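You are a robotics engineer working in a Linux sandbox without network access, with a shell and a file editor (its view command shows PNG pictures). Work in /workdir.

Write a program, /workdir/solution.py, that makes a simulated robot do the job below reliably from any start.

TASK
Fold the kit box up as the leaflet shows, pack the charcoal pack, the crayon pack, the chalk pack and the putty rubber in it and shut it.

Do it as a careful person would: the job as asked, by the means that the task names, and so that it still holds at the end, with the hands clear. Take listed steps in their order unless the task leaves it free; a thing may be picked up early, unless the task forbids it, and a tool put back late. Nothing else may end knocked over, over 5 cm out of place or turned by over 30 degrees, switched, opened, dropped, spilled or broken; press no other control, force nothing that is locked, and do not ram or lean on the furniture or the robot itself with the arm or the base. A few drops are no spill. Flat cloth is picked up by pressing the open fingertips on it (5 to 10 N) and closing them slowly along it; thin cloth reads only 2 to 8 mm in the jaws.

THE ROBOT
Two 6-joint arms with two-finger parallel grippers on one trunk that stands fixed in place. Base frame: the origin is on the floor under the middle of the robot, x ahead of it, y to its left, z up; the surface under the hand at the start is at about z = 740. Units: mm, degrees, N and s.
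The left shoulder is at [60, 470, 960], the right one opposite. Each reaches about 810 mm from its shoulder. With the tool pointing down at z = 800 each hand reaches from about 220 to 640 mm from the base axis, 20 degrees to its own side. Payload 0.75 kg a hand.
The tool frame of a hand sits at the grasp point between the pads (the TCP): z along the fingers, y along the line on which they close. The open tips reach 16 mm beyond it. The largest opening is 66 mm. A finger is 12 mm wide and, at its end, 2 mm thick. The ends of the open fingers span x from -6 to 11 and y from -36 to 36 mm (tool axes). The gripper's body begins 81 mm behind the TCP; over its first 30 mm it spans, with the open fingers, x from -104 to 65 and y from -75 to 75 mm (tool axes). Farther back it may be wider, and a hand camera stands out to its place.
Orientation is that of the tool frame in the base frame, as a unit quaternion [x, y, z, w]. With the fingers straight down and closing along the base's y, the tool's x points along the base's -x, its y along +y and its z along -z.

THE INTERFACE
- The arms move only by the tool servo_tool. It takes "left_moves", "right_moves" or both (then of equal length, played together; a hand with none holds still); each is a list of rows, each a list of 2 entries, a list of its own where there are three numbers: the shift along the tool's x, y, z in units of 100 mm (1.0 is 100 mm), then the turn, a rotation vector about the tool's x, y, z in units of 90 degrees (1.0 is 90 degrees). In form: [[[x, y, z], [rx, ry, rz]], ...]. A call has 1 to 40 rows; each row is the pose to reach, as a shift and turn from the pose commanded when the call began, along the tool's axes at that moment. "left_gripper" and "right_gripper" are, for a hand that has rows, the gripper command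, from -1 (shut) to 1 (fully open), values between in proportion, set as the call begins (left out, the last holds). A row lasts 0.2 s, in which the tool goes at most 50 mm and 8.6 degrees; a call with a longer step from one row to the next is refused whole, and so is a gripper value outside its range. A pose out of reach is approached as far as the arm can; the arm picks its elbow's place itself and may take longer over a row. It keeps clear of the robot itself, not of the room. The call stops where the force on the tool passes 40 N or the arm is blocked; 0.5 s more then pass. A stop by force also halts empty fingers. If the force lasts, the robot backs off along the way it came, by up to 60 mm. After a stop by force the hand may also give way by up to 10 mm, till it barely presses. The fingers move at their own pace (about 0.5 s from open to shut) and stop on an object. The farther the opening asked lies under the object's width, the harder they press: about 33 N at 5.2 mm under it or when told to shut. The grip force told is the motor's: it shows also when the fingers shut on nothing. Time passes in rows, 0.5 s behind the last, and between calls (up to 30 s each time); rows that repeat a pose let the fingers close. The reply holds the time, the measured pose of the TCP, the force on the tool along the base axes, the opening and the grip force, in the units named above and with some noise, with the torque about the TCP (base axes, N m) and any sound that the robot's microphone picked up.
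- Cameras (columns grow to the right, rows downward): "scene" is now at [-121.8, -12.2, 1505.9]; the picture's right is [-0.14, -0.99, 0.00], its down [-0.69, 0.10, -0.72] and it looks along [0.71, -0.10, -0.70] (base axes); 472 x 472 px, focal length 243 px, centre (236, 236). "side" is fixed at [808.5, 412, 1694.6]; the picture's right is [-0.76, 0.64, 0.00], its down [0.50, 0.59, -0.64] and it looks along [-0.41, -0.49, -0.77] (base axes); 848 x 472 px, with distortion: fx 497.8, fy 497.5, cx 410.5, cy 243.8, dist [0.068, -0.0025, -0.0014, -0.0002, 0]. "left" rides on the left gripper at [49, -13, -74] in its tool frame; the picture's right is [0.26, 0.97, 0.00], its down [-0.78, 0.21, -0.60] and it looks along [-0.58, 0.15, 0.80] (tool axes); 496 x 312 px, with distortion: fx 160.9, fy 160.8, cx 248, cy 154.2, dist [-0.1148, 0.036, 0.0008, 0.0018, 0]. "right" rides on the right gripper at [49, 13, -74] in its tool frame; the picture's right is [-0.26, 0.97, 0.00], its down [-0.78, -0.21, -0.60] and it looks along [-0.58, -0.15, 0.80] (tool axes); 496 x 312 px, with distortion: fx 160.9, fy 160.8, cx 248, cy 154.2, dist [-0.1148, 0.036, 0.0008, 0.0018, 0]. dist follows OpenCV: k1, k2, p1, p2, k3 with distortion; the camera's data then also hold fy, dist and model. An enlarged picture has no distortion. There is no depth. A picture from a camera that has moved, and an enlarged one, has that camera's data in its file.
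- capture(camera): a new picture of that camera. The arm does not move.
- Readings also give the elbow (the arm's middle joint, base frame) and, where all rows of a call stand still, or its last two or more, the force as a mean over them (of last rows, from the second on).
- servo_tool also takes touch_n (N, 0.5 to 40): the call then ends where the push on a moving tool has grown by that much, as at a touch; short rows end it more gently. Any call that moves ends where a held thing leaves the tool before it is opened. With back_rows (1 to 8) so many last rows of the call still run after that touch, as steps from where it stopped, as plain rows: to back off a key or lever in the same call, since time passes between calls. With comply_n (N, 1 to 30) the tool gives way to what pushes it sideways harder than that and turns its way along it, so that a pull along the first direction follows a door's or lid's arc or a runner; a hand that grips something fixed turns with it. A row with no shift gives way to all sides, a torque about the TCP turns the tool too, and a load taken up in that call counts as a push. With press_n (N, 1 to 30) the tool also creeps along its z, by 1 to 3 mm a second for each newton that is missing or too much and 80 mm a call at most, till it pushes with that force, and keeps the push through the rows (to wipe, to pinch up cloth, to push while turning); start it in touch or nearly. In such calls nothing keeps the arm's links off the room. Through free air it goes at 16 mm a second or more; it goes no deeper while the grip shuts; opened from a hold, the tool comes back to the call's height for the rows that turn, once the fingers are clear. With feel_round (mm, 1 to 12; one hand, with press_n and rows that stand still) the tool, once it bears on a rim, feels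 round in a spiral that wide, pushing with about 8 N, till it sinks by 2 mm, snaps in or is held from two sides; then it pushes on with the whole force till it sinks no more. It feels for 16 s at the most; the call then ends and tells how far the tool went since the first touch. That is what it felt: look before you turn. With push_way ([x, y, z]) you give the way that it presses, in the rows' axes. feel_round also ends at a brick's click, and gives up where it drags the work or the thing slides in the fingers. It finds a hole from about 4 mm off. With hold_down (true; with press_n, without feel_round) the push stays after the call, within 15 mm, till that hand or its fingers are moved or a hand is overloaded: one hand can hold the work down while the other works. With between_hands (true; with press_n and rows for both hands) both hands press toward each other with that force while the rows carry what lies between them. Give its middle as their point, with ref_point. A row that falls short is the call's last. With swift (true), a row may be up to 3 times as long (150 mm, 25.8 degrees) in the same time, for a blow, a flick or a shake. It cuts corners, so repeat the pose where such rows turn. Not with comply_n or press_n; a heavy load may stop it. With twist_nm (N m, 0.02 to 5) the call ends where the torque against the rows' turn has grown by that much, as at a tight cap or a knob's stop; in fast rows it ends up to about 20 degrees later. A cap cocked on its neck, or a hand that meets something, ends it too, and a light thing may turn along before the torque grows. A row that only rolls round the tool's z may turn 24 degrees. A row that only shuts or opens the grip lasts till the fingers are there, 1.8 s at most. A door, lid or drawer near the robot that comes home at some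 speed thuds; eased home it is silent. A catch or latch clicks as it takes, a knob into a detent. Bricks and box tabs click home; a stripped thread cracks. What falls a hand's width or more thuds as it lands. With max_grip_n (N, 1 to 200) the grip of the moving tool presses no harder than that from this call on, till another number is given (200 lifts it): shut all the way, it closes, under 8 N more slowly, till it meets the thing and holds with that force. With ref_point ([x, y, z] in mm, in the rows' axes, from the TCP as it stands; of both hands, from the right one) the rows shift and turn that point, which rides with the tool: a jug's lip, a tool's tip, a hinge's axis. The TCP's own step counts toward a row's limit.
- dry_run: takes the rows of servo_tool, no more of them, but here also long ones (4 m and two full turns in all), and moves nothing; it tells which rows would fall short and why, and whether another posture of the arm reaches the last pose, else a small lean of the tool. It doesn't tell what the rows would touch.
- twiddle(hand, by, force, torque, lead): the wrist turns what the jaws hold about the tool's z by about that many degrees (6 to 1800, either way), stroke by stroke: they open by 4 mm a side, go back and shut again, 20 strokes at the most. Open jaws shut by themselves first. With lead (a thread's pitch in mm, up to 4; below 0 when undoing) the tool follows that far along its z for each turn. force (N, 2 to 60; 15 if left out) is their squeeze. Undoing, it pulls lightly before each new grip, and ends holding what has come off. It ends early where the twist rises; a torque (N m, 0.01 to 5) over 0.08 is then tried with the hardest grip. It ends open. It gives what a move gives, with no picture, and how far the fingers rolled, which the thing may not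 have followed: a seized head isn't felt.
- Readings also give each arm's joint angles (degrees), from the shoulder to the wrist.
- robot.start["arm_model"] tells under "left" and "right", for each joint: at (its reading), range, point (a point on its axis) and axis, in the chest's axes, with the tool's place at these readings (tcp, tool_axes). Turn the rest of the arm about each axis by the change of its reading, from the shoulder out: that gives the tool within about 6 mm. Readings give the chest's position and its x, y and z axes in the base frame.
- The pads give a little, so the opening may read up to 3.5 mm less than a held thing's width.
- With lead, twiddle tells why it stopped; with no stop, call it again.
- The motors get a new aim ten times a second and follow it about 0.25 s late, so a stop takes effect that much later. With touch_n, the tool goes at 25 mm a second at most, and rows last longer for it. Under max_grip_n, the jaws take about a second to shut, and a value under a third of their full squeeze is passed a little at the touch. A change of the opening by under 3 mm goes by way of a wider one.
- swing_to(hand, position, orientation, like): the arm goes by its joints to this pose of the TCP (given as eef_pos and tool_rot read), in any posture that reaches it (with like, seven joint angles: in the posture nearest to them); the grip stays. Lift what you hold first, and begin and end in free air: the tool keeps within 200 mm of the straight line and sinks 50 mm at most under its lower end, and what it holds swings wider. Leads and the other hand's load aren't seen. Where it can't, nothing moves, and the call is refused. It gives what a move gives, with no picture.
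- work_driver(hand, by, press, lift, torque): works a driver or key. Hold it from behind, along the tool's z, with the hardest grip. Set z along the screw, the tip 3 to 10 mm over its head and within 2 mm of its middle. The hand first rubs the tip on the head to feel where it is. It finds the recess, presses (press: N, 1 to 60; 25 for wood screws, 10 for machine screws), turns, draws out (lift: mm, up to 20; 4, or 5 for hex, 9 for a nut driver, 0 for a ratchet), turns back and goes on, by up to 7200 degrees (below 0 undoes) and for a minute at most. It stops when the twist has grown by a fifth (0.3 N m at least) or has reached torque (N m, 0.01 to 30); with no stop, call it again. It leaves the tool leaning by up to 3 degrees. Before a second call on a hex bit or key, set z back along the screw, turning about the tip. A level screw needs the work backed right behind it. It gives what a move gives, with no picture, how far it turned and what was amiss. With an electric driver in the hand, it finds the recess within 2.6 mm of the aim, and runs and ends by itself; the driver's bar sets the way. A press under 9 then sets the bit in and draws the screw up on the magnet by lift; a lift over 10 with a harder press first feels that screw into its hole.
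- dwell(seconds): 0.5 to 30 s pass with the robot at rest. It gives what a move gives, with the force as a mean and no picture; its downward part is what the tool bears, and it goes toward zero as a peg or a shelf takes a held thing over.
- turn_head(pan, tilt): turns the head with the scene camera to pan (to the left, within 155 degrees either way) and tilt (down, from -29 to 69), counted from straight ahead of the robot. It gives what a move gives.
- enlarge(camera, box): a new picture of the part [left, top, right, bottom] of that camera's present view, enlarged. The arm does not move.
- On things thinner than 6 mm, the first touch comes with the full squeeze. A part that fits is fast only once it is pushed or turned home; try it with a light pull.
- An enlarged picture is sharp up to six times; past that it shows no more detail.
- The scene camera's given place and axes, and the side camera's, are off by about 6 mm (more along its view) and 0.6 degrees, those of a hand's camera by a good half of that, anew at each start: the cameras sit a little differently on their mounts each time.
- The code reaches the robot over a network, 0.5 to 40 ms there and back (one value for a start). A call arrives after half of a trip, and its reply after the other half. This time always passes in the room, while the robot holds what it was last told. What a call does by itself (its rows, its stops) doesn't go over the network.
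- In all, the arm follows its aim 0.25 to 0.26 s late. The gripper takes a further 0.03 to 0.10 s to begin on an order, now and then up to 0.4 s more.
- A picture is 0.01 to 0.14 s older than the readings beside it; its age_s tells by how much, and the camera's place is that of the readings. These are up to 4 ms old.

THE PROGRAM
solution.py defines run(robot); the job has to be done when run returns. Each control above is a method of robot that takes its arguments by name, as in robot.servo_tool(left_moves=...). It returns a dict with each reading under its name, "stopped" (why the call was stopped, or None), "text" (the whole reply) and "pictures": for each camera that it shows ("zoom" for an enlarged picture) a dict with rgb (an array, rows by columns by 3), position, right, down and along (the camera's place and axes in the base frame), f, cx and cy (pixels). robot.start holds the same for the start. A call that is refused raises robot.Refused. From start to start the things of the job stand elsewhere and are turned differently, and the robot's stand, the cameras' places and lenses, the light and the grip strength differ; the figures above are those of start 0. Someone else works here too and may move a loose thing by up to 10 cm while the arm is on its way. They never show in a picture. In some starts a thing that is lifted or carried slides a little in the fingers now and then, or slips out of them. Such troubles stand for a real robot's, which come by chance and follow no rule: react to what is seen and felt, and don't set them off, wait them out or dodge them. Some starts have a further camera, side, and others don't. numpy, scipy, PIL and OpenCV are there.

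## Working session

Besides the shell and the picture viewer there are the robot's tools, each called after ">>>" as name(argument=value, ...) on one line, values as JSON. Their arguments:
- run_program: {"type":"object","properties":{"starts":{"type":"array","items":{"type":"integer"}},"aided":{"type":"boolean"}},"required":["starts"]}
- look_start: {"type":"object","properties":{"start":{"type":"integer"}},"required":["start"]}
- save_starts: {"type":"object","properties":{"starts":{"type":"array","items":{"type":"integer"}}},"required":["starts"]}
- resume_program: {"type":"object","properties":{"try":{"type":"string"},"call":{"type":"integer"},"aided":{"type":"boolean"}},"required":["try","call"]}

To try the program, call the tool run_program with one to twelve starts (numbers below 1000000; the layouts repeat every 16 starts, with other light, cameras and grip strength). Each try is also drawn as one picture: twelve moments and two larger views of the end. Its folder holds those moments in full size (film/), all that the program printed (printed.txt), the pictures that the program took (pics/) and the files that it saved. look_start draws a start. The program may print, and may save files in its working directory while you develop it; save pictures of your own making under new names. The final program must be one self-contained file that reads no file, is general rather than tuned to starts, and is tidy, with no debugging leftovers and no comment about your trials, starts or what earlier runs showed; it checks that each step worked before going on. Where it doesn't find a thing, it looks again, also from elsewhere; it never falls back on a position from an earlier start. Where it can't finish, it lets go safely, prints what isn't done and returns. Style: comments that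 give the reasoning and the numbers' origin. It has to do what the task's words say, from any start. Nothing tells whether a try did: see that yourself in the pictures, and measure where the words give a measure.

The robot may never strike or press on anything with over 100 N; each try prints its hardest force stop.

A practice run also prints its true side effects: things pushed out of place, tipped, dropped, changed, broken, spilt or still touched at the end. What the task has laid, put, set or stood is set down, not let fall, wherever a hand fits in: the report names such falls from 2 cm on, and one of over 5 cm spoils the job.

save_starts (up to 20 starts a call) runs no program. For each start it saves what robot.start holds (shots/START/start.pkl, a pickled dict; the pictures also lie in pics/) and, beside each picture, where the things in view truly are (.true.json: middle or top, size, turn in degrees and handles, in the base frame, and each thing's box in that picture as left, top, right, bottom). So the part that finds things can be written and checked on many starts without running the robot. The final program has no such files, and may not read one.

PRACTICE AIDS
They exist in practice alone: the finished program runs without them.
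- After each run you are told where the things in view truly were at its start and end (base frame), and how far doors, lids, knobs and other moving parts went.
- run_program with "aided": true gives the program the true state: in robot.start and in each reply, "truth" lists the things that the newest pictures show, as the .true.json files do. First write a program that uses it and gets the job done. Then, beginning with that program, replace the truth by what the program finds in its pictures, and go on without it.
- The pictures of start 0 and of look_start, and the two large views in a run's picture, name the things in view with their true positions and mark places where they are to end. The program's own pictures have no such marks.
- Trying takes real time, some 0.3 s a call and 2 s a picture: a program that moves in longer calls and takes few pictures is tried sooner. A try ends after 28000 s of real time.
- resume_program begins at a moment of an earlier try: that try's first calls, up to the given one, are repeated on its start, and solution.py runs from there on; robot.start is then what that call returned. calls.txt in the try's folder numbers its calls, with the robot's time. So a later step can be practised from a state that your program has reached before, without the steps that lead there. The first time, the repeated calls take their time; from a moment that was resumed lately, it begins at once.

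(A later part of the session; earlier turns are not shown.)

View /workdir/pics/m.png

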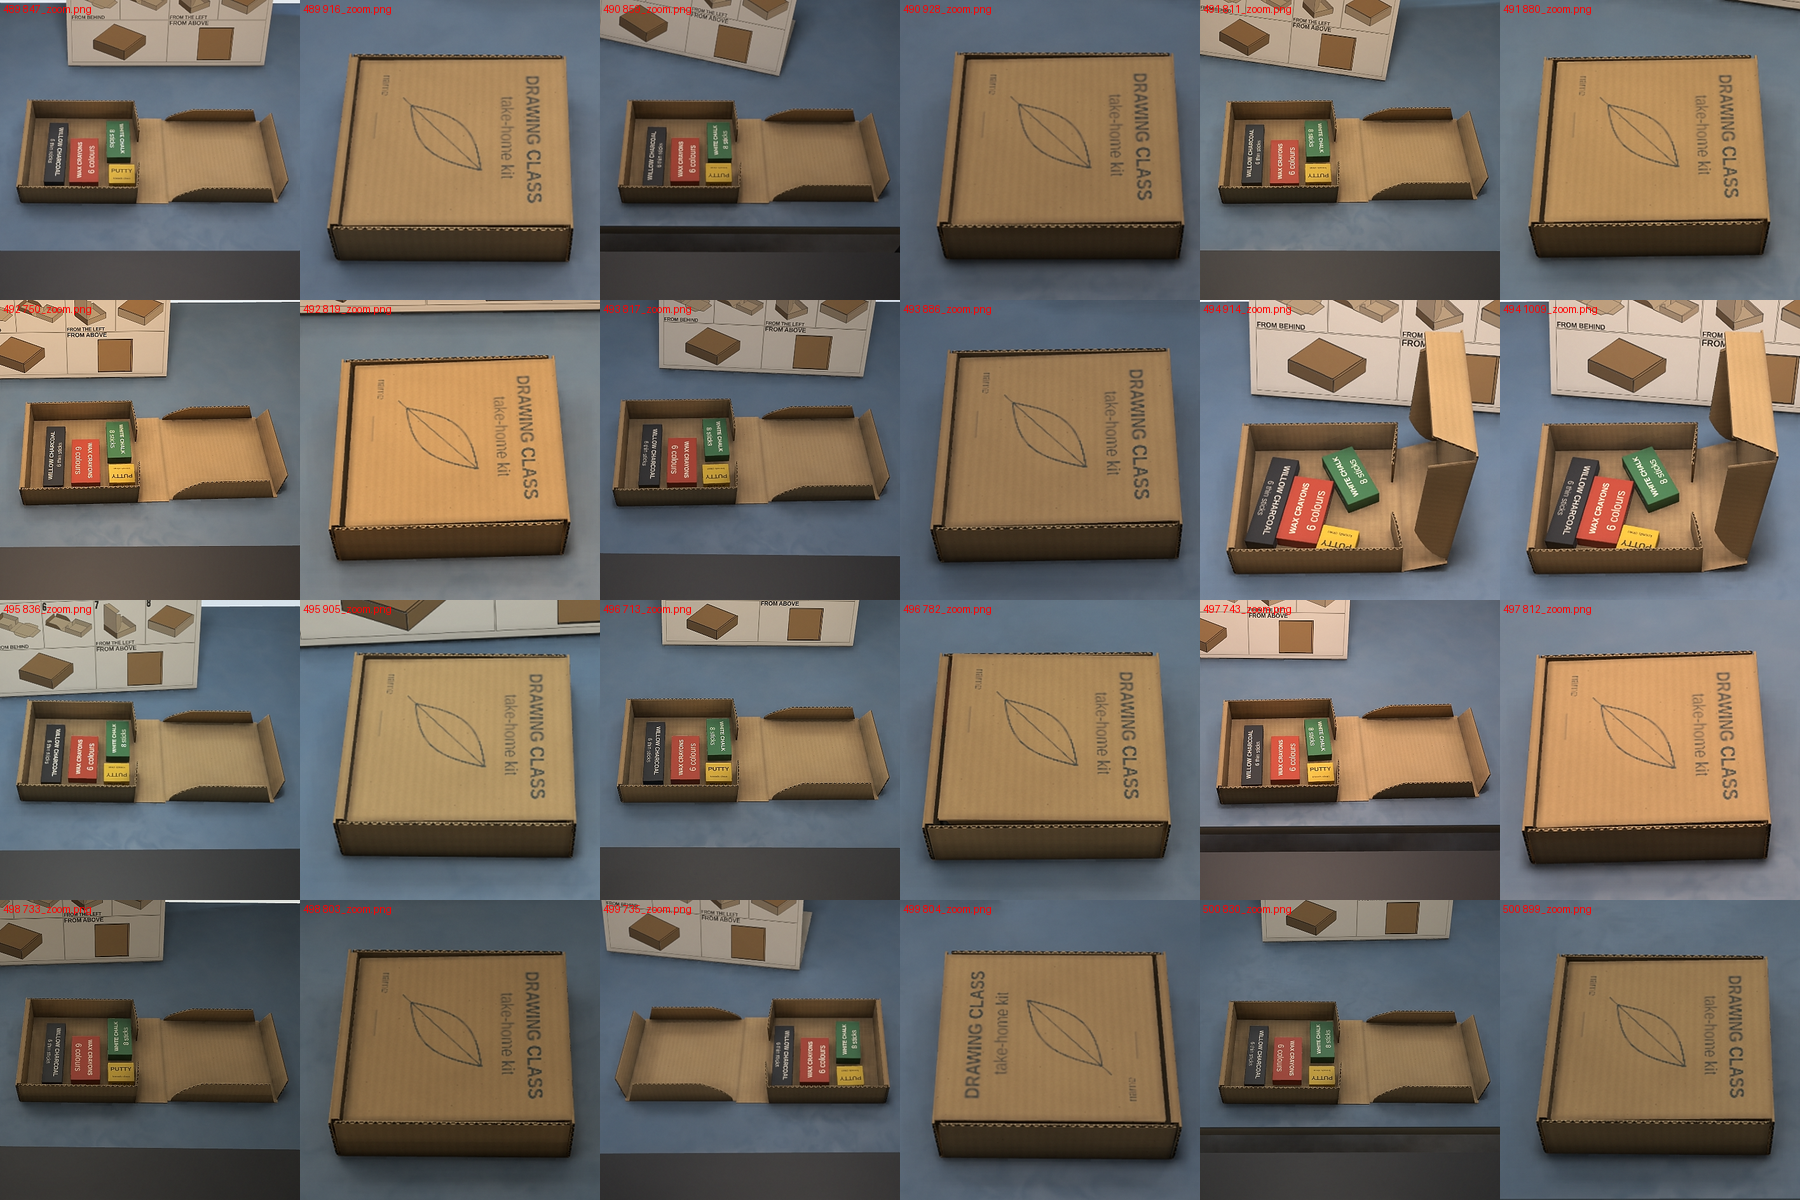

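```bash
cd /workdir && cat src/i_job.py src/g_lid.py
```

```text
# ---------------------------------------------------------------------------------------------------- the job
# For each kind of panel: the angle at which it is to rest, the least that will do, and what is added to the angle at
# which it is held for the give of fingers and box.  The wings lean in a little, so as to pass the sides; the flap
# stays short of square, since only its rubbing on the inner wall keeps the lid shut.
FOLDS = {'side': (91, 87, 3), 'ear': (87, 78, 0), 'wing': (98, 90, -1), 'flap': (77, 66, -1)}
# How the front wall and the lid may stand after a step, whether it has worked or not.
FRONT_STATES = [dict(zip(FRONT, angles))
                for angles in ((0, 0, 6), (42, 1, 10), (50, 53, 50), (90, 80, 100), (90, 90, 90))]
LID_STATES = [dict(back=back, lid=lid) for back, lid in [
    *product((0, 13, 30, 48), (0, 15, 30, 45, 58)), (12, 74), (68, 50), (88, 63), (88, 78), (89, 91)]]
# A step: its name, the creases that it moves (None if it leaves the box alone), a function that raises NoPlan for a box
# on which it cannot be done, and the function that does it.
Step = namedtuple('Step', 'name creases plan act')
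MOST_TRIES = 10
# Where the base best lies (x, and y toward its front) for both arms to reach all of the blank, and later of the box.
FOLDING_PLACE, PACKING_PLACE = (424, 60), (404, 25)


class Job(Packer):
    """Looks at the box, takes the step that is due by the leaflet, and looks again."""

    def __init__(self, robot):
        super().__init__(robot)
        self.tries, self.held, self.folded = Counter(), {}, set()
        self.looked = self.placed = self.squared = self.pressed = self.packed = False
        self.seatings, self.step, self.home = 0, None, FOLDING_PLACE
        self.undone = ['find the box']

    def panel_steps(self, names):
        """Steps for those of the panels that do not stand yet, the ones far from the robot first."""
        box, steps = self.known.box, []
        for name in sorted(names, key=lambda name: -box.crease(name)[0][0]):
            angle, (wanted, least, give) = box.angles[name], FOLDS[name.strip('+-').split()[-1]]
            if angle >= least:
                self.folded.add(name)
            # A crease has some play, which other steps take up.  But a wing that leans out lands on a side.
            if name in self.folded and angle > least - (4 if 'wing' in name else 15):
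                continue
            held = held_for(wanted) + give
            if name in self.held and angle > wanted - 25:
                held = min(self.held[name] + 1.3 * (wanted - angle), 172)
            creases = [crease for crease in CREASES if hangs_on(crease, name) or crease == PANELS[name][0]]
            if 'ear' in name and angle < -20 and self.tries['hook ' + name] <= 1 + self.tries['fold ' + name]:
                steps.append(Step('hook ' + name, creases, partial(self.plan_hook, name=name),
                                  partial(self.hook_ear, name)))
            elif 'ear' not in name and angle < (10 if self.tries['crack ' + name] <= self.tries['fold ' + name] else 5):
                steps.append(Step('crack ' + name, [name], partial(self.plan_panel, name=name, held=held),
                                  partial(self.crack, name)))
            else:
                plan = partial(self.plan_ear if 'ear' in name else self.plan_sweep, name=name, held=held)
                steps.append(Step('fold ' + name, creases, plan, partial(self.fold, name, wanted, held)))
        return steps

    def plan_panel(self, box, name, held):
        """A place for a crack has to do for the sweep too; the crack shoves the box by 10 mm."""
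        self.plan_crack(box, name)
        shoved = box.origin - 10 * box.crease(name)[1]
        self.plan_sweep(Box(*shoved[:2], box.yaw, {**box.angles, name: 11}), name, held)

    def fold(self, name, wanted, held):
        (self.fold_ear if 'ear' in name else self.sweep)(name, wanted, held)
        self.held[name] = held

    def front_steps(self):
        box = self.known.box
        if stands(box):
            # The wall soon springs open if its tabs are not in, so after four seatings it counts without two clicks.
            if self.pressed and (self.clicks >= 2 or self.seatings >= 4):
                self.front_home = True
                self.known.locked = [*FRONT, 'side+', 'side-', 'front ear+', 'front ear-']
                for name in self.known.locked:
                    self.known.set_crease(name, 89.5, .7)
                return []
            if not self.pressed:
                return [Step('press the front', FRONT, self.plan_press, self.press)]
            return [Step('seat the front', FRONT, self.plan_roll, self.roll)]
        self.clicks = self.seatings = 0
        if not self.squared and box.angles['front'] < 70:
            return [Step('square the sides', ['side+', 'side-'], self.plan_square, self.square)]
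        if box.angles['front'] > 28:
            return [Step('roll the front', FRONT, self.plan_roll, self.roll)]
        flat = box.angles['front'] + box.angles['inner'] < 4.5       # no fingertip gets under an edge lower than 4 mm
        if flat and self.tries['crack inner'] < 2 * self.tries['raise the front'] + 3:
            return [Step('crack inner', FRONT, partial(self.plan_crack, name='inner'), partial(self.crack, 'inner'))]
        return [Step('raise the front', FRONT, self.plan_raise, self.raise_front)]

    def square(self):
        self.square_sides()
        self.squared = True

    def roll(self):
        self.plan_roll(self.known.box)
        self.pressed = self.squared = False
        self.roll_front()
        self.seatings += 1

    def press(self):
        self.press_front()
        self.pressed = True

    def plan_rest(self, box):
        """The box stays where it is packed, so the place has to do for all that is left."""
        for name, slot in self.slots(box).items():
            if name not in self.stowed:
                self.plan_carry(slot, [(slot, 0)], box)
        self.plan_lift(box)
        self.plan_shut(box.but({'back': 13}))

    def plan_shut(self, box):
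        self.plan_swing(box)
        self.plan_tuck(box)

    def pack(self, name):
        box = self.known.box
        if not self.stowed:
            self.plan_rest(box)
        slots = self.slots(box)
        slot = slots[name]
        try:
            self.plan_carry(slot, [(slot, 0)], box)
        except NoPlan:                   # a pack that has slid in the fingers may be in the way; it is then laid anew
            astray = [other for other, (place, _) in self.stowed.items()
                      if np.linalg.norm((place - box.local(slots[other].origin))[:2]) > 4]
            if not astray:
                raise
            del self.stowed[astray[-1]]
            return
        try:
            self.stow(name)
        except NoPlan:
            origin = self.packs[name].origin
            if self.in_box(origin):      # it lies too close to a wall for a finger
                self.slide(name, [(slot.origin - origin) * [1, 1, 0]] * 2)
            else:                        # it takes a leaning grip where it lies, and an upright one in the box
                self.set_aside(name, box)

    def count_packs(self):
        """All four packs have to be seen in the box, and clear of the lid's way, before it is shut."""
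        self.unsettle('back ear+', 'back ear-', 'wing+', 'wing-')
        views = self.look()
        for name in PACKS:
            fits = [fit_pack(view, view.pose(self.known.state), self.packs[name], self.known.box) for view in views]
            del self.stowed[name], self.packs[name]
            for found in filter(None, fits):
                if name not in self.stowed:
                    self.packs[name] = found
                    self.enter(found)
        self.packed = len(self.stowed) == len(PACKS)

    def pack_steps(self):
        if self.home != PACKING_PLACE:
            self.home, self.placed = PACKING_PLACE, False
        for name in PACKS:
            if name not in self.stowed:
                return [Step('pack the ' + name, None, self.plan_rest, partial(self.pack, name))]
        return [] if self.packed else [Step('count the packs', None, None, self.count_packs)]

    def nudge(self, ear):
        self.fold_ear(ear, 87, 104)
        self.unsettle('wing+', 'wing-')

    def lid_steps(self):
        angles = self.known.box.angles
        # Unless the flap is in, the lid springs back to 60 degrees or less.  If it is, the lid still rises a little as
        # the back wall settles, so it is pressed once more in any case.  A shut lid shows little outline of its own and
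        # may measure up to 6 degrees short of level, so each press that it has had counts for 2.
        presses = self.tries['press the lid']
        if angles['back'] > 80 and angles['lid'] > 72:
            if presses and angles['back'] + angles['lid'] + 2 * min(presses, 3) > 178:
                return []
            if presses < 3 * self.tries['shut the lid']:
                return [Step('press the lid', LID, self.plan_home, self.press_lid)]
        if angles['back'] > 7:
            return [Step('shut the lid', LID, self.plan_shut, self.shut_lid)]
        # An ear that stands out by 15 degrees jams the rising wall.  The packs leave just room to take up its play.
        lifts = self.tries['lift the lid']
        nudges = [Step('nudge ' + name, [name], partial(self.plan_ear, name=name, held=104), partial(self.nudge, name))
                  for name in ('back ear+', 'back ear-')
                  if angles[name] < 80 + 5 * lifts and self.tries['nudge ' + name] <= lifts]
        return nudges or [Step('lift the lid', ['back', 'lid'], self.plan_lift, self.lift_lid)]

    def due(self):
        """The steps that may come next."""
        missing = [name for name in PACKS if name not in self.packs]
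        if missing:
            return [Step('find the ' + missing[0], None, None, partial(self.seek, missing[0]))]
        if not self.front_home or len(self.folded) < 9:
            home = self.places()[0]
            for name, pack in self.packs.items():
                if self.intrusion(pack, home) > 12 and self.tries['move the ' + name] < 3:
                    return [Step('move the ' + name, None, None, partial(self.set_aside, name, home))]
        steps = []
        if not self.front_home:
            ears = [name for name in CREASES if 'ear' in name]
            steps = self.panel_steps(['side+', 'side-']) or self.panel_steps(ears) or self.front_steps()
        if not self.tries['lift the lid']:
            steps = steps or self.panel_steps(['wing+', 'wing-', 'flap']) or self.pack_steps()
        return steps or self.lid_steps()

    def places(self):
        """Places for the box between the arms and clear of the leaflet, those with most room for both arms first."""
        box = self.known.box
        toward, found = np.sign(box.way(0, -1)[1]), []
        for x, y, yaw in product(range(354, 455, 10), (25, 60, 90, 125), range(-15, 16, 5)):
            place = Box(x, toward * y, 90 + toward * (90 + yaw), box.angles)
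            if self.leaflet_gap((place.edges()[0], 0)) > 11 and x - 130 > self.table[0]:
                found.append((abs(x - self.home[0]) / 10 + abs(y - self.home[1]) / 20 + abs(yaw) / 4, place))
        if not found:
            raise Trouble('there is no room for the box')
        return [place for _, place in sorted(found, key=lambda entry: entry[0])]

    def relocate(self, steps):
        """Slides the box to where one of the steps can be done, if possible even when it lands a little off."""
        box = self.known.box
        packs = [pack for name, pack in self.packs.items() if name not in self.stowed]
        places = [place for place in self.places() if all(
            np.min(box.toward(place, k).gaps(pack.spheres())) > 6 for pack in packs for k in (.25, .5, .75, 1))]
        errors = [(0, 0, 0), (4, 2, 1), (-4, 2, -1), (2, -2, -1)]
        for count, step, place in product((4, 2, 1), [step for step in steps if step.plan], places):
            there = np.abs(place.edges()[0] - box.edges()[0]).max() < 8
            if there and self.placed:
                continue
            try:
                for error in errors[:count]:
                    step.plan(Box(*np.add(error, [*place.origin[:2], place.yaw]), box.angles))
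            except NoPlan:
                continue
            if there:
                self.placed = self.looked = True
                return
            for share in (1, .6, .3):    # a long way may take more than one hold
                try:
                    (self.tow if self.stowed else self.drag)(box.toward(place, share))
                except NoPlan:
                    continue
                self.placed = share == 1
                return
        raise Trouble('there is no place where the hands can ' + steps[0].name)

    def take(self, steps):
        """Does the first of the steps that can be done where the box is, or else moves the box."""
        for step in steps:
            self.step, self.failures = step, self.tries[step.name]
            if self.failures >= MOST_TRIES:
                return False
            if self.placed or not step.plan:
                self.tries[step.name] += 1
                self.looked = step.creases is None
                try:
                    step.act()
                    self.step = None
                    return True
                except NoPlan:
                    if not step.plan:
                        raise
                    self.tries[step.name] -= 1
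        self.step, self.failures, self.looked = None, 0, False
        self.tries['move the box to ' + steps[0].name] += 1
        if self.tries['move the box to ' + steps[0].name] > MOST_TRIES:
            return False
        self.relocate(steps)
        return True

    def withdraw(self):
        """After trouble: a pack goes back to where it was taken, the fingers let go, and the hands rise."""
        self.call('dwell', seconds=1.5)  # fingers that have lost their load take this long to shut
        for hand in self.hands:
            hand.restart()
        for hand in self.hands:
            if hand.load and hand.width > 12:
                try:
                    self.set_down(hand, hand.load.taken)
                except Trouble:
                    self.drop_off(hand)
            hand.load = None
        for hand, shift in product(sorted(self.hands, key=lambda hand: -hand.opening), (0, 15, 30, 35)):
            try:
                if not shift and hand.opening < hand.width + 1 and hand.width > 1.5:
                    self.move(hand, [hand.aim] * 3, min(hand.width + 20, OPEN), max_grip_n=200)
                elif shift and hand.aim.p[2] < TABLE + 200 and self.clearance(hand, hand.aim) < 60:
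                    away = shift * unit(UP - .5 * hand.aim.R[:, 2])
                    self.move(hand, [hand.in_reach(shifted(hand.aim, away))], max_grip_n=200)
            except Trouble:
                pass

    def drop_off(self, hand):
        """Lays a load that cannot be taken anywhere down right under the hand."""
        try:
            self.move(hand, [hand.in_reach(shifted(hand.aim, (hand.load.taken.p[2] - hand.aim.p[2]) * UP))], touch_n=12)
        except Trouble:
            pass
        try:
            self.release(hand)
        except Trouble:
            pass

    def advance(self):
        """Looks if need be and takes one step; False when there is none to take."""
        if not self.tints:
            self.calibrate()
        elif not self.looked:
            at_front = self.tries['crack inner'] and not self.front_home
            self.look(LID_STATES if self.packed else FRONT_STATES if at_front else [])
        self.looked = True
        steps = self.due()
        self.undone = [step.name for step in steps]
        return bool(steps) and self.take(steps)

    def work(self):
        troubles = 0
        while troubles < 40:
            try:
                if not self.advance():
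                    break
            except (Trouble, ValueError) as trouble:     # a fit to a picture that shows too little may have no solution
                print('%s: %s' % (self.step.name if self.step else 'between steps', trouble))
                self.known.loosen(self.step and self.step.creases or (), 12)
                self.withdraw()
                self.looked, self.step, troubles = False, None, troubles + 1
        try:
            self.park_both()
        except Trouble:
            self.withdraw()
        if self.undone:
            print('Not done: %s, and what comes after that.' % ', '.join(self.undone))
        else:
            print('The box is packed and shut.')


def run(robot):
    Job(robot).work()


# While a fingertip pushes the lid over: angles of back wall and lid, the tip's distance from the lid's crease, and the
# tilt of the tool.  The back wall bends first, as it has the longer lever.
SWING = [(5, 0, 165, 58), (45, 8, 165, 58), (85, 14, 125, 52), (90, 35, 100, 46), (90, 60, 85, 42)]
# The same for a lid that has sprung open, with its angle counted from where it rests.  Bent any more while the back
# wall leans, it would jam its wings on the ears; so it is pushed close to its crease.
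SWING_AGAIN = [(10, 0, 13, 66), (50, 0, 13, 58), (70, 4, 13, 52), (88, 9, 13, 42), (90, 14, 13, 30)]
LID = 'back', 'lid', 'flap'


def bent(box):
    return box.angles['lid'] > 26


class Closer(Folder):

    def plan_lift(self, box):
        def maker(name, flip, lean):
            def pose(angle, away=0.):
                """The fingertips reach 24 mm down on either side of a wing, and turn with it."""
                b = box.but({'back': angle})
                (_, out, up), sign, a = b.crease(name), np.sign(PANELS[name][1][0]), b.angles[name]
                R = tool_frame(-out * cosd(a) - up * sind(a), flip * out) @ about_y(lean)
                return tip_at(b.on(name, sign * 113, 285) - away * R[:, 2], R), b
            return pose

        start = box.angles['back']
        strokes = [Plan(hand, [(make(start, 40)[0], box), make(start), make(30), make(60)], 30, abs(lean) / 15, make)
                   for hand, name, flip, lean in product(self.hands, ('wing+', 'wing-'), (1, -1), (0, 18, -18, 32, -32))
                   for make in [maker(name, flip, lean)]]
        return self.best_pair(strokes, ['wing+', 'wing-'], *self.anchors('back', [box]))

    def lift_lid(self):
        """Raises the back wall and the lid by one of its wings, so far that the fingers can then get under it."""
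        box = self.known.box
        stroke, hold = self.plan_lift(box)
        hand, pose, start = stroke.hand, stroke.make, box.angles['back']
        spot = self.take_places(stroke, hold, stroke.stations[0][0])
        self.held_move(hand, spot, [pose(start)[0]])
        self.held_move(hand, spot, [hand.aim] * 5, 0, max_grip_n=15)
        self.trace(hand, 'pinched', ['back', 'lid'], True)
        self.held_move(hand, spot, [pose(angle)[0] for angle in np.r_[start:60:4, [60] * 25]], step=16)
        self.trace(hand, 'lifted', ['back', 'lid', 'wing+', 'wing-'], True)
        self.held_move(hand, spot, [pose(angle)[0] for angle in np.arange(56, 37, -4)], step=16)
        self.held_move(hand, spot, [hand.aim] * 4 + [pose(38, 45)[0]], 30, step=15, max_grip_n=200)
        self.let_go()
        self.known.set_crease('back', 13, 6)
        self.known.set_crease('lid', 0, 4)
        self.unsettle('back ear+', 'back ear-')

    def plan_swing(self, box):
        forward = box.way(0, -1)
        table = np.add(SWING_AGAIN, (0, box.angles['lid'], 0, 0)) if bent(box) else np.array(SWING)

        def maker(u, heading, lean):
            def swing(stage, force=0., clear=0.):
                back, lid, far, tilt = along_table(table, stage)
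                b = box.but({'back': back, 'lid': lid})
                R, normal = turn(lean * forward) @ tilted(forward, tilt, 1) @ about_z(heading), b.frames['lid'][0][:, 2]
                # While the lid is low, its end lies on the side of the fingers.
                under = (193 - far) * np.tan(np.arcsin(max(0, -normal @ R[:, 2])))
                return against(b.on('lid', u, 154.6 + far, -HALF), normal, R, 0, force, under + clear), b
            return swing

        first = np.interp(box.angles['back'] + box.angles['lid'], table[:, 0] + table[:, 1], range(5))
        strokes = [Plan(hand, [(shifted(make(first, 0, 4)[0], -45 * forward), box)]
                        + [make(stage) for stage in range(min(int(first) + 1, 4), 5)],
                        0, abs(lean) / 10 + abs(u) / 30, make)
                   for hand, u, heading, lean in product(self.hands, (0, 40, -40), (90, -90), (0, 20, -20))
                   for make in [maker(u, heading, lean)]]
        return first, *self.best_pair(strokes, NAMES if bent(box) else ['lid', 'flap'],
                                      *self.anchors('back', [b for _, b in strokes[0].stations]))

    def plan_tuck(self, box):
        backward = box.way(0, 1)

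        def maker(flip, lean):
            def corner(lid, opening=None, tilt=None, force=0.):
                """One fingertip lies on the lid; the other bends the flap to 105 degrees unless an opening is given."""
                b = box.but({'back': 88, 'lid': lid + 2, 'flap': 105})
                upper, lower = b.on('lid', 0, 312, -HALF), b.on('flap', 0, 377, -HALF)
                if tilt is None:
                    tilt = max(np.degrees(np.arctan2((upper - lower) @ UP, (upper - lower) @ backward)), 4)
                opening = opening or np.linalg.norm(upper - lower)
                R = tilted(backward, tilt, flip) @ about_y(lean)
                return tip_at(upper + 3 * abs(sind(lean)) * UP, R, flip * opening / 2, -force * UP), b, opening
            return corner

        tucks = [Plan(hand, [make(44 if bent(box) else 60, 64)[:2], make(80)[:2], make(90, 64, 8)[:2]],
                      64, abs(lean) / 6, make)
                 for hand, flip, lean in product(self.hands, (1, -1), (0, 12, -12)) for make in [maker(flip, lean)]]
        stops = [Plan(hand, [(against(box.at(0, 104, 30), -backward, R, 0), tucks[0].stations[0][1])],
                      45, abs(tilt - 30) / 5)
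                 for hand, tilt, heading in product(self.hands, (20, 30, 42), (90, -90))
                 for R in [tilted(-backward, tilt, 1) @ about_z(heading)]]
        return self.best_pair(tucks, NAMES, stops, NAMES)

    def shut_lid(self):
        """Pushes the lid over from behind.  One hand then takes it, while the other keeps the back wall up."""
        box = self.known.box
        (first, stroke, hold), (tuck, stop) = self.plan_swing(box), self.plan_tuck(box)
        rear, swing, front, backward, again = stroke.hand, stroke.make, tuck.hand, box.way(0, 1), bent(box)
        spot = self.take_places(stroke, hold, stroke.stations[0][0])
        self.held_move(rear, spot, [swing(first, 0, 4)[0]])
        self.held_move(rear, spot, [swing(k, 6 if again else 2)[0] for k in np.r_[first:4:.125, [4] * 3]], step=16)
        if again:                        # this push also keeps the box from sliding off when the other hand leaves
            self.held_move(rear, spot, [swing(4, 11)[0]] * 3)
        for name, angle in (('back', 90), ('lid', 60)):
            self.known.set_crease(name, angle)
        self.trace(rear, 'swung', LID, True)
        self.take_lid(tuck, 44 if again else 60, 69 if again else 63)
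        if not again:
            behind = stop.stations[0][0]
            self.move(rear, [shifted(rear.aim, 20 * UP + 40 * backward)])
            self.travel(rear, shifted(behind, 30 * UP + 30 * backward), stop.opening)
            self.move(rear, [shifted(behind, 12 * backward), behind], step=12)
            self.trace(rear, 'stop', LID, True)
        self.tuck_lid(front, tuck.make, 70 if again else 64)
        self.move(rear, [shifted(rear.aim, 15 * backward + 5 * UP)])
        self.let_go()
        self.known.set_crease('lid', 90, 6)

    def plan_home(self, box):
        return self.plan_press(box.but({'back': 90, 'lid': 90}), -60)

    def press_lid(self):
        """Presses the lid level once its flap is behind the front wall; the flap's rubbing takes about 4 N."""
        plan = self.plan_home(self.known.box)
        hand, top = plan.hand, plan.stations[0][0]
        self.make_room(plan)
        self.arrive((hand, top, plan.opening))
        self.move(hand, [top] + [top._replace(push=-5 * UP)] * 20, step=8)
        self.trace(hand, 'pressed', LID, True)
        self.move(hand, [top, hand.backed(top)], step=12)
        self.known.set_crease('lid', 90, 6)

    def take_lid(self, tuck, first, last):
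        """Brings the open fingers from the front wall round the lid's front edge, and takes it down to an angle."""
        hand, way = tuck.hand, [tuck.make(lid, 64)[0] for lid in np.arange(last, first, -4)[::-1]]
        start = tuck.make(first, 64)[0]
        self.move(hand, [shifted(hand.aim, 0), shifted(hand.aim, 25 * UP - 50 * self.known.box.way(0, 1))])
        self.travel(hand, hand.in_reach(shifted(start, -40 * start.R[:, 2] + 15 * UP)), 64)
        self.move(hand, [shifted(start, 15 * UP)] + way, step=12)
        self.trace(hand, 'taken', LID, True)

    def tuck_lid(self, hand, corner, first):
        """Bends the flap in, so that it passes the front wall, and presses the lid home."""
        for opening in (55, corner(first)[2]):
            self.move(hand, [corner(first, opening)[0]] * 2, opening)
        self.trace(hand, 'bent', LID, True)
        self.move(hand, [corner(lid)[0] for lid in np.linspace(first, 80, 10)], step=6)
        self.trace(hand, 'tucked', LID, True)
        self.move(hand, [corner(80, corner(80)[2], 8)[0]])
        self.move(hand, [corner(81, 64, 8)[0]] * 2, 64)
        self.trace(hand, 'opened', LID, True)
        self.move(hand, [corner(90, 64, 8, 3)[0]] * 20, step=6)
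        self.trace(hand, 'home', LID, True)
        self.move(hand, [corner(90, 64, 8)[0], corner(85, 64, 8)[0]], step=4)
```

```bash
cd /workdir && cat src/c2_find.py src/e_job.py; cat tools/ends.py
```

```text
# ---------------------------------------------------------------------------------------------------- finding
CELL = 4.                                            # mm per cell of the table's map
MAP_X, MAP_Y = np.arange(60, 900, CELL), np.arange(-800, 800, CELL)


def table_map(view, pose, height=0.):
    """The kinds of colour that a view shows, laid on a plane at this height over the table; -1 where unseen."""
    spots = np.dstack([*np.meshgrid(MAP_X, MAP_Y, indexing='ij'), np.full((len(MAP_X), len(MAP_Y)), TABLE + height)])
    kinds = view.kinds(view.pixels(pose, spots))
    return np.where(view.hidden(pose, spots.reshape(-1, 3)).reshape(kinds.shape), -1, kinds)


def on_map(polygons, half):
    """A square patch of map, with the polygons (in mm from its middle) filled in."""
    shape = np.zeros((2 * half + 1,) * 2, np.uint8)
    for polygon in polygons:
        cv2.fillPoly(shape, [np.int32(np.round((polygon[:, 1::-1] / CELL + half) * 16))], 1, shift=4)
    return shape


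def matches(votes, shape):
    """For each cell of the map, the sum of the votes under the shape when it is put there."""
    return cv2.matchTemplate(cv2.copyMakeBorder(np.float32(votes), *[len(shape) // 2] * 4, cv2.BORDER_CONSTANT),
                             np.float32(shape), cv2.TM_CCORR)


def peak(score):
    i, j = np.unravel_index(np.argmax(score), score.shape)
    return score[i, j], MAP_X[i], MAP_Y[j]


def find_box(kinds, eye, box, turns):
    """The share covered, and the box where its shadow, as cast from the camera, best covers the card on a map."""
    found = []
    for yaw in box.yaw + turns:
        trial = Box(*box.origin[:2], yaw, box.angles)
        rays = [np.array([trial.on(name, *corner) for corner in PANELS[name][3]]) - eye for name in NAMES]
        shape = on_map([eye + ray * (TABLE - eye[2]) / ray[:, 2:] - trial.origin for ray in rays], int(430 / CELL))
        # Card counts inside the shape, table in a band round it.
        score = matches(1. * (kinds == 0) - (kinds == 1), 2. * shape - cv2.dilate(shape, np.ones((15, 15))))
        found.append((*peak(score / shape.sum()), yaw))
    share, *place = max(found)
    return share, Box(*place, box.angles)


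def find_table(view, pose):
    """x of the table's near edge (the plate's, if that hides it), and y of its right and left edges."""
    kinds = table_map(view, pose)
    rows = (kinds == 1)[(MAP_X > 290) & (MAP_X < 480)]
    right, left = np.median(MAP_Y[rows.argmax(1)]), np.median(MAP_Y[::-1][rows[:, ::-1].argmax(1)])
    columns = kinds[:, (MAP_Y > right + 30) & (MAP_Y < left - 30)]
    first, first_seen = (columns == 1).argmax(0), (columns >= 0).argmax(0)
    near = MAP_X[int(np.percentile(first, 25))] if np.percentile(first - first_seen, 25) > 1 else PLATE[0]
    return near, right, left


def find_leaflet(view, pose):
    """Middle of the leaflet's foot and the way into it: the near border of the pale patch behind the work."""
    pale = (table_map(view, pose) == KINDS.index('paper')) & (MAP_X > 480)[:, None] & (np.abs(MAP_Y) < 480)
    pale = cv2.morphologyEx(np.uint8(pale), cv2.MORPH_OPEN, np.ones((5, 5)))
    pale = cv2.morphologyEx(pale, cv2.MORPH_CLOSE, np.ones((9, 9)))
    near = np.where(pale.any(0), MAP_X[pale.argmax(0)], np.inf)
    columns = np.nonzero(near < 780)[0]
    best = np.zeros(0, int)
    for a, b in product(columns[::4], repeat=2):
        if 80 < MAP_Y[b] - MAP_Y[a] < 420 and abs(near[b] - near[a]) < .5 * (MAP_Y[b] - MAP_Y[a]):
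            off = near[columns] - near[a] - (near[b] - near[a]) * (columns - a) / (b - a)
            if np.sum(np.abs(off) < 7) > len(best) and np.mean(off < -15) < .1:
                best = columns[np.abs(off) < 7]
    if len(best) < 150 / CELL:
        return None
    slope, x = np.polyfit(MAP_Y[best], near[best], 1)
    y = np.mean(np.percentile(MAP_Y[best], [3, 97]))
    return np.array([x + slope * y, y, TABLE]), unit([1, -slope, 0])


def pack_votes(kinds, name):
    """A pack's colour speaks for it, other things against it.  White may be its print, and black the robot."""
    neutral = [-1, KINDS.index('paper'), KINDS.index('charcoal pack')]
    return np.where(kinds == KINDS.index(name), 1., np.where(np.isin(kinds, neutral), 0., -1.))


def find_pack(kinds, name, table):
    """Where on a map (9 mm over the table) a patch of the pack's colour and size lies amid table or card."""
    kinds = np.where((MAP_X > table[0] + 4)[:, None] & (MAP_Y > table[1] + 4) & (MAP_Y < table[2] - 4), kinds, -1)
    found, ground = [], 1. * np.isin(kinds, (0, 1)) - (kinds > 1)
    for yaw in range(0, 180, 10):
        shape = on_map([Pack(name, (0, 0, 0), yaw).corners()[[0, 2, 6, 4]]], 24)
        ring = cv2.dilate(shape, np.ones((11, 11))) - cv2.dilate(shape, np.ones((7, 7)))
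        score = matches(pack_votes(kinds, name), shape) / shape.sum()
        found.append((*peak(np.minimum(score, matches(ground, ring) / ring.sum() + .3) + .1 * score), yaw))
    score, x, y, yaw = max(found)
    return Pack(name, (x, y, TABLE), yaw) if score > .2 else None


def fit_pack(view, pose, pack, box):
    """The pack moved so that its silhouette best covers its colour in a view; None if that is not seen near it."""
    around = np.array(list(product((-35., 35.), (-35., 35.), [0])))
    reach = view.pixels(pose, pack.corners()[:, None] + around).reshape(-1, 2)
    low, high = np.clip(reach.min(0), 0, view.size - 2), np.clip(reach.max(0), 2, view.size)
    step = max(high - low) / 200
    pixels = np.dstack(np.meshgrid(*(np.arange(a, b + step, step) for a, b in zip(low, high))))
    votes, rays = pack_votes(view.kinds(pixels), pack.name), view.rays(pose, pixels.reshape(-1, 2))
    depth = (pack.origin[2] + pack.size[2] / 2 - pose[0][2]) / np.minimum(rays[:, 2], -.05)
    unseen = (view.hidden(pose, pose[0] + rays * depth[:, None]) | (box.first_hit(pose[0], rays) < depth - 10)
              ).reshape(votes.shape)
    if 'charcoal' in pack.name:          # the table in the hand's shadow is as dark, but bluer
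        votes[sample(view.colours, pixels)[..., 0] < -.27] = -1
    votes[unseen] = 0

    def shape(trial):
        corners = np.int32((view.pixels(pose, trial.corners()) - low) / step * 16)
        return cv2.fillConvexPoly(np.zeros(votes.shape, np.uint8), cv2.convexHull(corners), 1, shift=4) > 0

    def best_of(offsets):
        """The mean of the best offsets (along, across, turn): where part of it is hidden, several are as good."""
        trials = [Pack(pack.name, pack.origin + pack.axes @ [a, b, 0], pack.yaw + c) for a, b, c in offsets]
        score = np.array([votes[shape(trial)].sum() for trial in trials])
        a, b, c = np.mean(np.array(offsets)[score >= score.max() - .003 * abs(score.max())], 0)
        return Pack(pack.name, pack.origin + pack.axes @ [a, b, 0], pack.yaw + c)

    pack = best_of(list(product(range(-24, 25, 8), range(-24, 25, 8), [0])))
    pack = best_of([(0, 0, c) for c in range(-90, 90, 6)])
    for size in (4, 4, 2, 2, 1, 1):
        pack = best_of(size * np.array(list(product((-1, 0, 1), repeat=3))))
    inside = shape(pack)
    seen = inside & ~unseen
    ring = cv2.dilate(np.uint8(inside), np.ones((25, 25))) > cv2.dilate(np.uint8(inside), np.ones((7, 7)))
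    spilt = np.sum(votes[ring] > 0)
    good = seen.sum() > .4 * inside.sum() > 0 and votes[seen].mean() > .4 and spilt < .2 * inside.sum()
    return pack if good else None


# ---------------------------------------------------------------------------------------------------- folding
CARD_TOP = 2 * HALF
HOLD, FIRM = 18., 25.                                # N with which one hand holds the card down for the other
SLACK = 54.                                          # opening of a hand that folds with one finger
# A way for one hand to do something: poses to be checked, each with the box as it will be then, and their maker.
Plan = namedtuple('Plan', 'hand stations opening cost make', defaults=[None])


def held_for(angle):
    """A crease that is held for 8 s springs back to 0.63 of the angle, less 5 degrees."""
    return (angle + 5) / .63


def leaning(hand, point, leans, swings=(0,), headings=(0, 90, 180, 270)):
    """Orientations that lean toward the hand's shoulder or swing from there, each with a small cost."""
    for lean, swing, heading in product(leans, swings, headings):
        if lean or not swing:
            away = about_z(swing) @ unit((point - shoulder(hand.side)) * [1, 1, 0])
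            yield tool_frame(away * sind(lean) - UP * cosd(lean), np.cross(UP, away)) @ about_z(heading), lean / 15


def shut_tip(point, R, push=(0., 0., 0.)):
    """The pose that brings the lowest corner of the shut fingers' end (11 by 4 mm) down on a point."""
    return tip_at(point + (5.5 * abs(R[2, 0]) + 2 * abs(R[2, 1])) * UP, R, 0, push)


def against(point, normal, R, y=0., force=0., clear=0.):
    """The pose in which the foremost corner of a fingertip (or of both, if y is 0) pushes a point along the normal."""
    lead = 2 * abs(normal @ R[:, 1]) if y == 0 else 2 * max(0, np.sign(y) * normal @ R[:, 1])
    return tip_at(point - (5.5 * abs(normal @ R[:, 0]) + lead + clear) * normal, R, y, force * normal)


def tilted(toward, tilt, flip):
    """Fingers that point down and by this angle toward a level direction, and close along it."""
    return tool_frame(toward * sind(tilt) - UP * cosd(tilt), flip * (toward * cosd(tilt) + UP * sind(tilt)))


def along_table(rows, stage):
    """The values at a fractional row number."""
    return [np.interp(stage, range(len(rows)), column) for column in zip(*rows)]


class Handler(Watcher):
    """Chooses hands and postures, and has one hand hold the box while the other works on it."""
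    failures = 0                         # of the present step; the more, the more another posture is left to chance

    def ranked(self, plans, touched):
        """The plans within reach as (worth, plan, spheres), those with most room to joint limits and things first."""
        found = []
        for plan in plans:
            hand, (poses, boxes) = plan.hand, zip(*plan.stations)
            if all(hand.margin(pose) > 0 for pose in poses):
                spheres = [hand.spheres(pose, plan.opening) for pose in poses]
                room = min(self.room(each, box, touched) for each, box in zip(spheres, boxes))
                if room > -4 and hand.can_follow([hand.backed(poses[0]), *poses, hand.backed(poses[-1])]):
                    worth = min(*map(hand.margin, poses), 10) + min(room, 15) - plan.cost
                    found.append((worth + self.dice.normal(0, min(self.failures, 3)), plan, spheres))
        if not found:
            raise NoPlan('no hand can get there')
        return sorted(found, key=lambda entry: -entry[0])

    def best(self, plans, touched=()):
        return self.ranked(plans, touched)[0][1]

    def best_pair(self, strokes, touched, holds, pressed):
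        """The stroke for one hand and the hold for the other that have most room, also to each other."""
        strokes, holds, best = self.ranked(strokes, touched), self.ranked(holds, pressed), (-np.inf,)
        for (worth, stroke, spheres), (more, hold, fixed) in product(strokes[:60], holds):
            if hold.hand is not stroke.hand and worth + more + 20 > best[0]:
                gap = gap_between([np.concatenate(part) for part in zip(*spheres)], fixed[0])
                if gap > 2 and worth + more + min(gap, 20) > best[0]:
                    best = worth + more + min(gap, 20), stroke, hold
        if len(best) == 1:
            raise NoPlan('the two hands cannot get there together')
        return best[1:]

    def holds(self, panel, spots, boxes):
        """Ways to press a shut hand on a panel at one of the spots (u, v, cost), while the box passes these states."""
        for hand, (u, v, cost) in product(self.hands, spots):
            point = boxes[0].on(panel, u, v) + HALF * UP
            for R, more in leaning(hand, point, (0, 20, 35, 45), (0, 35, -35)):
                yield Plan(hand, [(shut_tip(point, R), box) for box in boxes], 0, cost + more)

    def make_room(self, plan):
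        """Parks the other hand unless it is well clear of a plan for one hand."""
        hand, other = plan.hand, self.other(plan.hand)
        poses = [pose for pose, _ in plan.stations]
        if min(gap_between(hand.spheres(pose), other.spheres()) for pose in poses + [hand.backed(poses[0])]) < 90:
            self.park(other)

    def bring(self, goals):
        """Takes hands to their goals (hand, pose, opening) in the order that is free, or else parks one first."""
        waiting = list(goals)
        for attempt in range(6):
            for goal in waiting:
                try:
                    self.travel(*goal)
                except NoWay:
                    continue
                waiting = [other for other in waiting if other is not goal]
                break
            else:
                in_the_way = self.other(waiting[attempt % len(waiting)][0])
                self.park(in_the_way)
                waiting = ([goal for goal in waiting if goal[0] is not in_the_way]
                           + [goal for goal in goals if goal[0] is in_the_way])
            if not waiting:
                return
        raise NoWay("the hands are in each other's way")

    def arrive(self, *goals):
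        """Brings hands over the poses (hand, pose, opening) at which they are to touch the box."""
        self.bring([(hand, hand.backed(pose), opening) for hand, pose, opening in goals])
        self.confirm(goals[0][0])

    def held_move(self, hand, hold, way, opening=None, step=10., hold_n=HOLD, **options):
        """Moves a hand while the other presses on the card and takes up most of the sideways push."""
        if opening is not None:
            hand.opening = opening
            options[hand.name + '_gripper'] = float(np.clip(2 * opening / OPEN - 1, -1, 1))
        holder = self.other(hand)
        friction = holder.force + holder.aim.push

        def holding(pose):
            """The force that is read, with up to 15 N of friction in it, has to stay under the robot's 40 N stop."""
            aside = -.6 * pose.push * [1, 1, 0]
            most = np.sqrt(max(35 ** 2 - np.sum((friction - aside)[:2] ** 2), 0)) - friction[2]
            return hold._replace(push=aside - np.clip(most, 14, hold_n) * UP)

        return self.move_together([hand, holder], [[pose, holding(pose)] for pose in way], step, **options)

    def take_places(self, stroke, hold, first):
        """Brings the holding hand down on the card and the other to the first pose of its stroke."""
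        spot = hold.stations[0][0]
        self.arrive((hold.hand, spot, 0), (stroke.hand, first, stroke.opening))
        self.move_together([stroke.hand, hold.hand],
                           [[shifted(first, 8 * UP), shifted(spot, 8 * UP)], [first, spot]], step=18)
        self.held_move(stroke.hand, spot, [first])
        return spot

    def let_go(self):
        self.move_together(self.hands, [[shifted(hand.aim, 0) for hand in self.hands],
                                        [hand.backed(hand.aim) for hand in self.hands]], 25)

    def plan_drag(self, box, goal):
        """For each hand the poses in which it slides its end of the box to the goal."""
        stages, ways = [box.toward(goal, k) for k in np.linspace(0, 1, 4)], []
        for hand in self.hands:
            along = (200, 300)
            if hand.side * box.way(0, -1)[1] > 0:
                along = (-130, -60) if box.angles['front'] < 8 else (-40, 10)
            plans = [Plan(hand, [(shut_tip(b.at(u, v, CARD_TOP), about_z(b.yaw - stages[1].yaw) @ R), b)
                                 for b in stages], 0, cost + abs(u) / 25 + (v in (-60, 200)))
                     for u, v in product((-55, 0, 55), along)
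                     for R, cost in leaning(hand, stages[1].at(u, v), (0, 15, 30))]
            ways.append([pose for pose, _ in self.best(plans, ['base', 'front', 'lid']).stations])
        return ways

    def tow(self, goal):
        """Slides the box to a place by its front wall, for when the packs leave no room for a hand on the base."""
        stages = [self.known.box.toward(goal, k) for k in np.linspace(0, 1, 4)]
        plans = [Plan(hand, [(tip_at(b.at(u, -98, 34), tilted(b.way(0, 1), 0, flip) @ about_y(lean)), b)
                             for b in stages], 30, abs(lean) / 10 + abs(u) / 20)
                 for hand, u, flip, lean in product(self.hands, (0, 40, -40), (1, -1), (0, 18, -18, 32, -32))]
        plan = self.best(plans, ['front', 'top', 'inner'])
        hand, way = plan.hand, [pose for pose, _ in plan.stations]
        self.make_room(plan)
        self.arrive((hand, way[0], plan.opening))
        self.move(hand, way[:1], step=12)
        self.grip(hand, 0)
        self.move(hand, way + way[-1:] * 3, step=8)
        self.grip(hand, plan.opening)
        self.move(hand, [hand.backed(hand.aim)])
        self.known.place_box(*goal.origin[:2], goal.yaw, 15)

    def drag(self, goal):
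        """Slides the box to a place under one shut hand at each end; fingers hold better on card than card on table."""
        ways = self.plan_drag(self.known.box, goal)
        self.arrive(*((hand, way[0], 0) for hand, way in zip(self.hands, ways)))
        rows = list(zip(*ways))
        self.move_together(self.hands, [[shifted(pose, 8 * UP) for pose in rows[0]], rows[0]], step=15)

        def pulling(row, pulls):
            """Under 15 N from each hand, the card takes about 6 N a hand to slide."""
            return [pose._replace(push=pull - 15 * UP) for pose, pull in zip(row, pulls)]

        shifts = [way[-1].p - way[0].p for way in ways]
        pulls = [6 * shift / max(np.linalg.norm(shift), 10) for shift in shifts]
        self.move_together(self.hands, [pulling(rows[0], (0, 0))] + [pulling(row, pulls) for row in rows], step=10)
        for _ in range(2):               # the soft arms lag behind
            pulls = [pull + (pose.p - hand.now.p) * [1, 1, 0] for pull, pose, hand in zip(pulls, rows[-1], self.hands)]
            self.move_together(self.hands, [pulling(rows[-1], pulls)] * 2)
        self.let_go()
        self.known.place_box(*goal.origin[:2], goal.yaw, 15)
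import sys,glob,os
from PIL import Image, ImageDraw
runs=sorted(glob.glob(f'/workdir/runs/{sys.argv[1]}_start*')); w=300
W=Image.new('RGB',(w*6,w*((len(runs)+2)//3)))
for i,r in enumerate(runs):
    z=sorted(glob.glob(r+'/pics/*_zoom.png'),key=lambda p:int(os.path.basename(p).split('_')[0]))
    for j,f in enumerate((z[-7],z[-1])):
        im=Image.open(f).convert('RGB')
        im=im.resize((w,w),Image.LANCZOS); ImageDraw.Draw(im).text((3,3),r[-3:]+' '+os.path.basename(f),fill=(255,0,0)); W.paste(im,((i%3*2+j)*w,i//3*w))
W.save('/workdir/pics/m.png')
```

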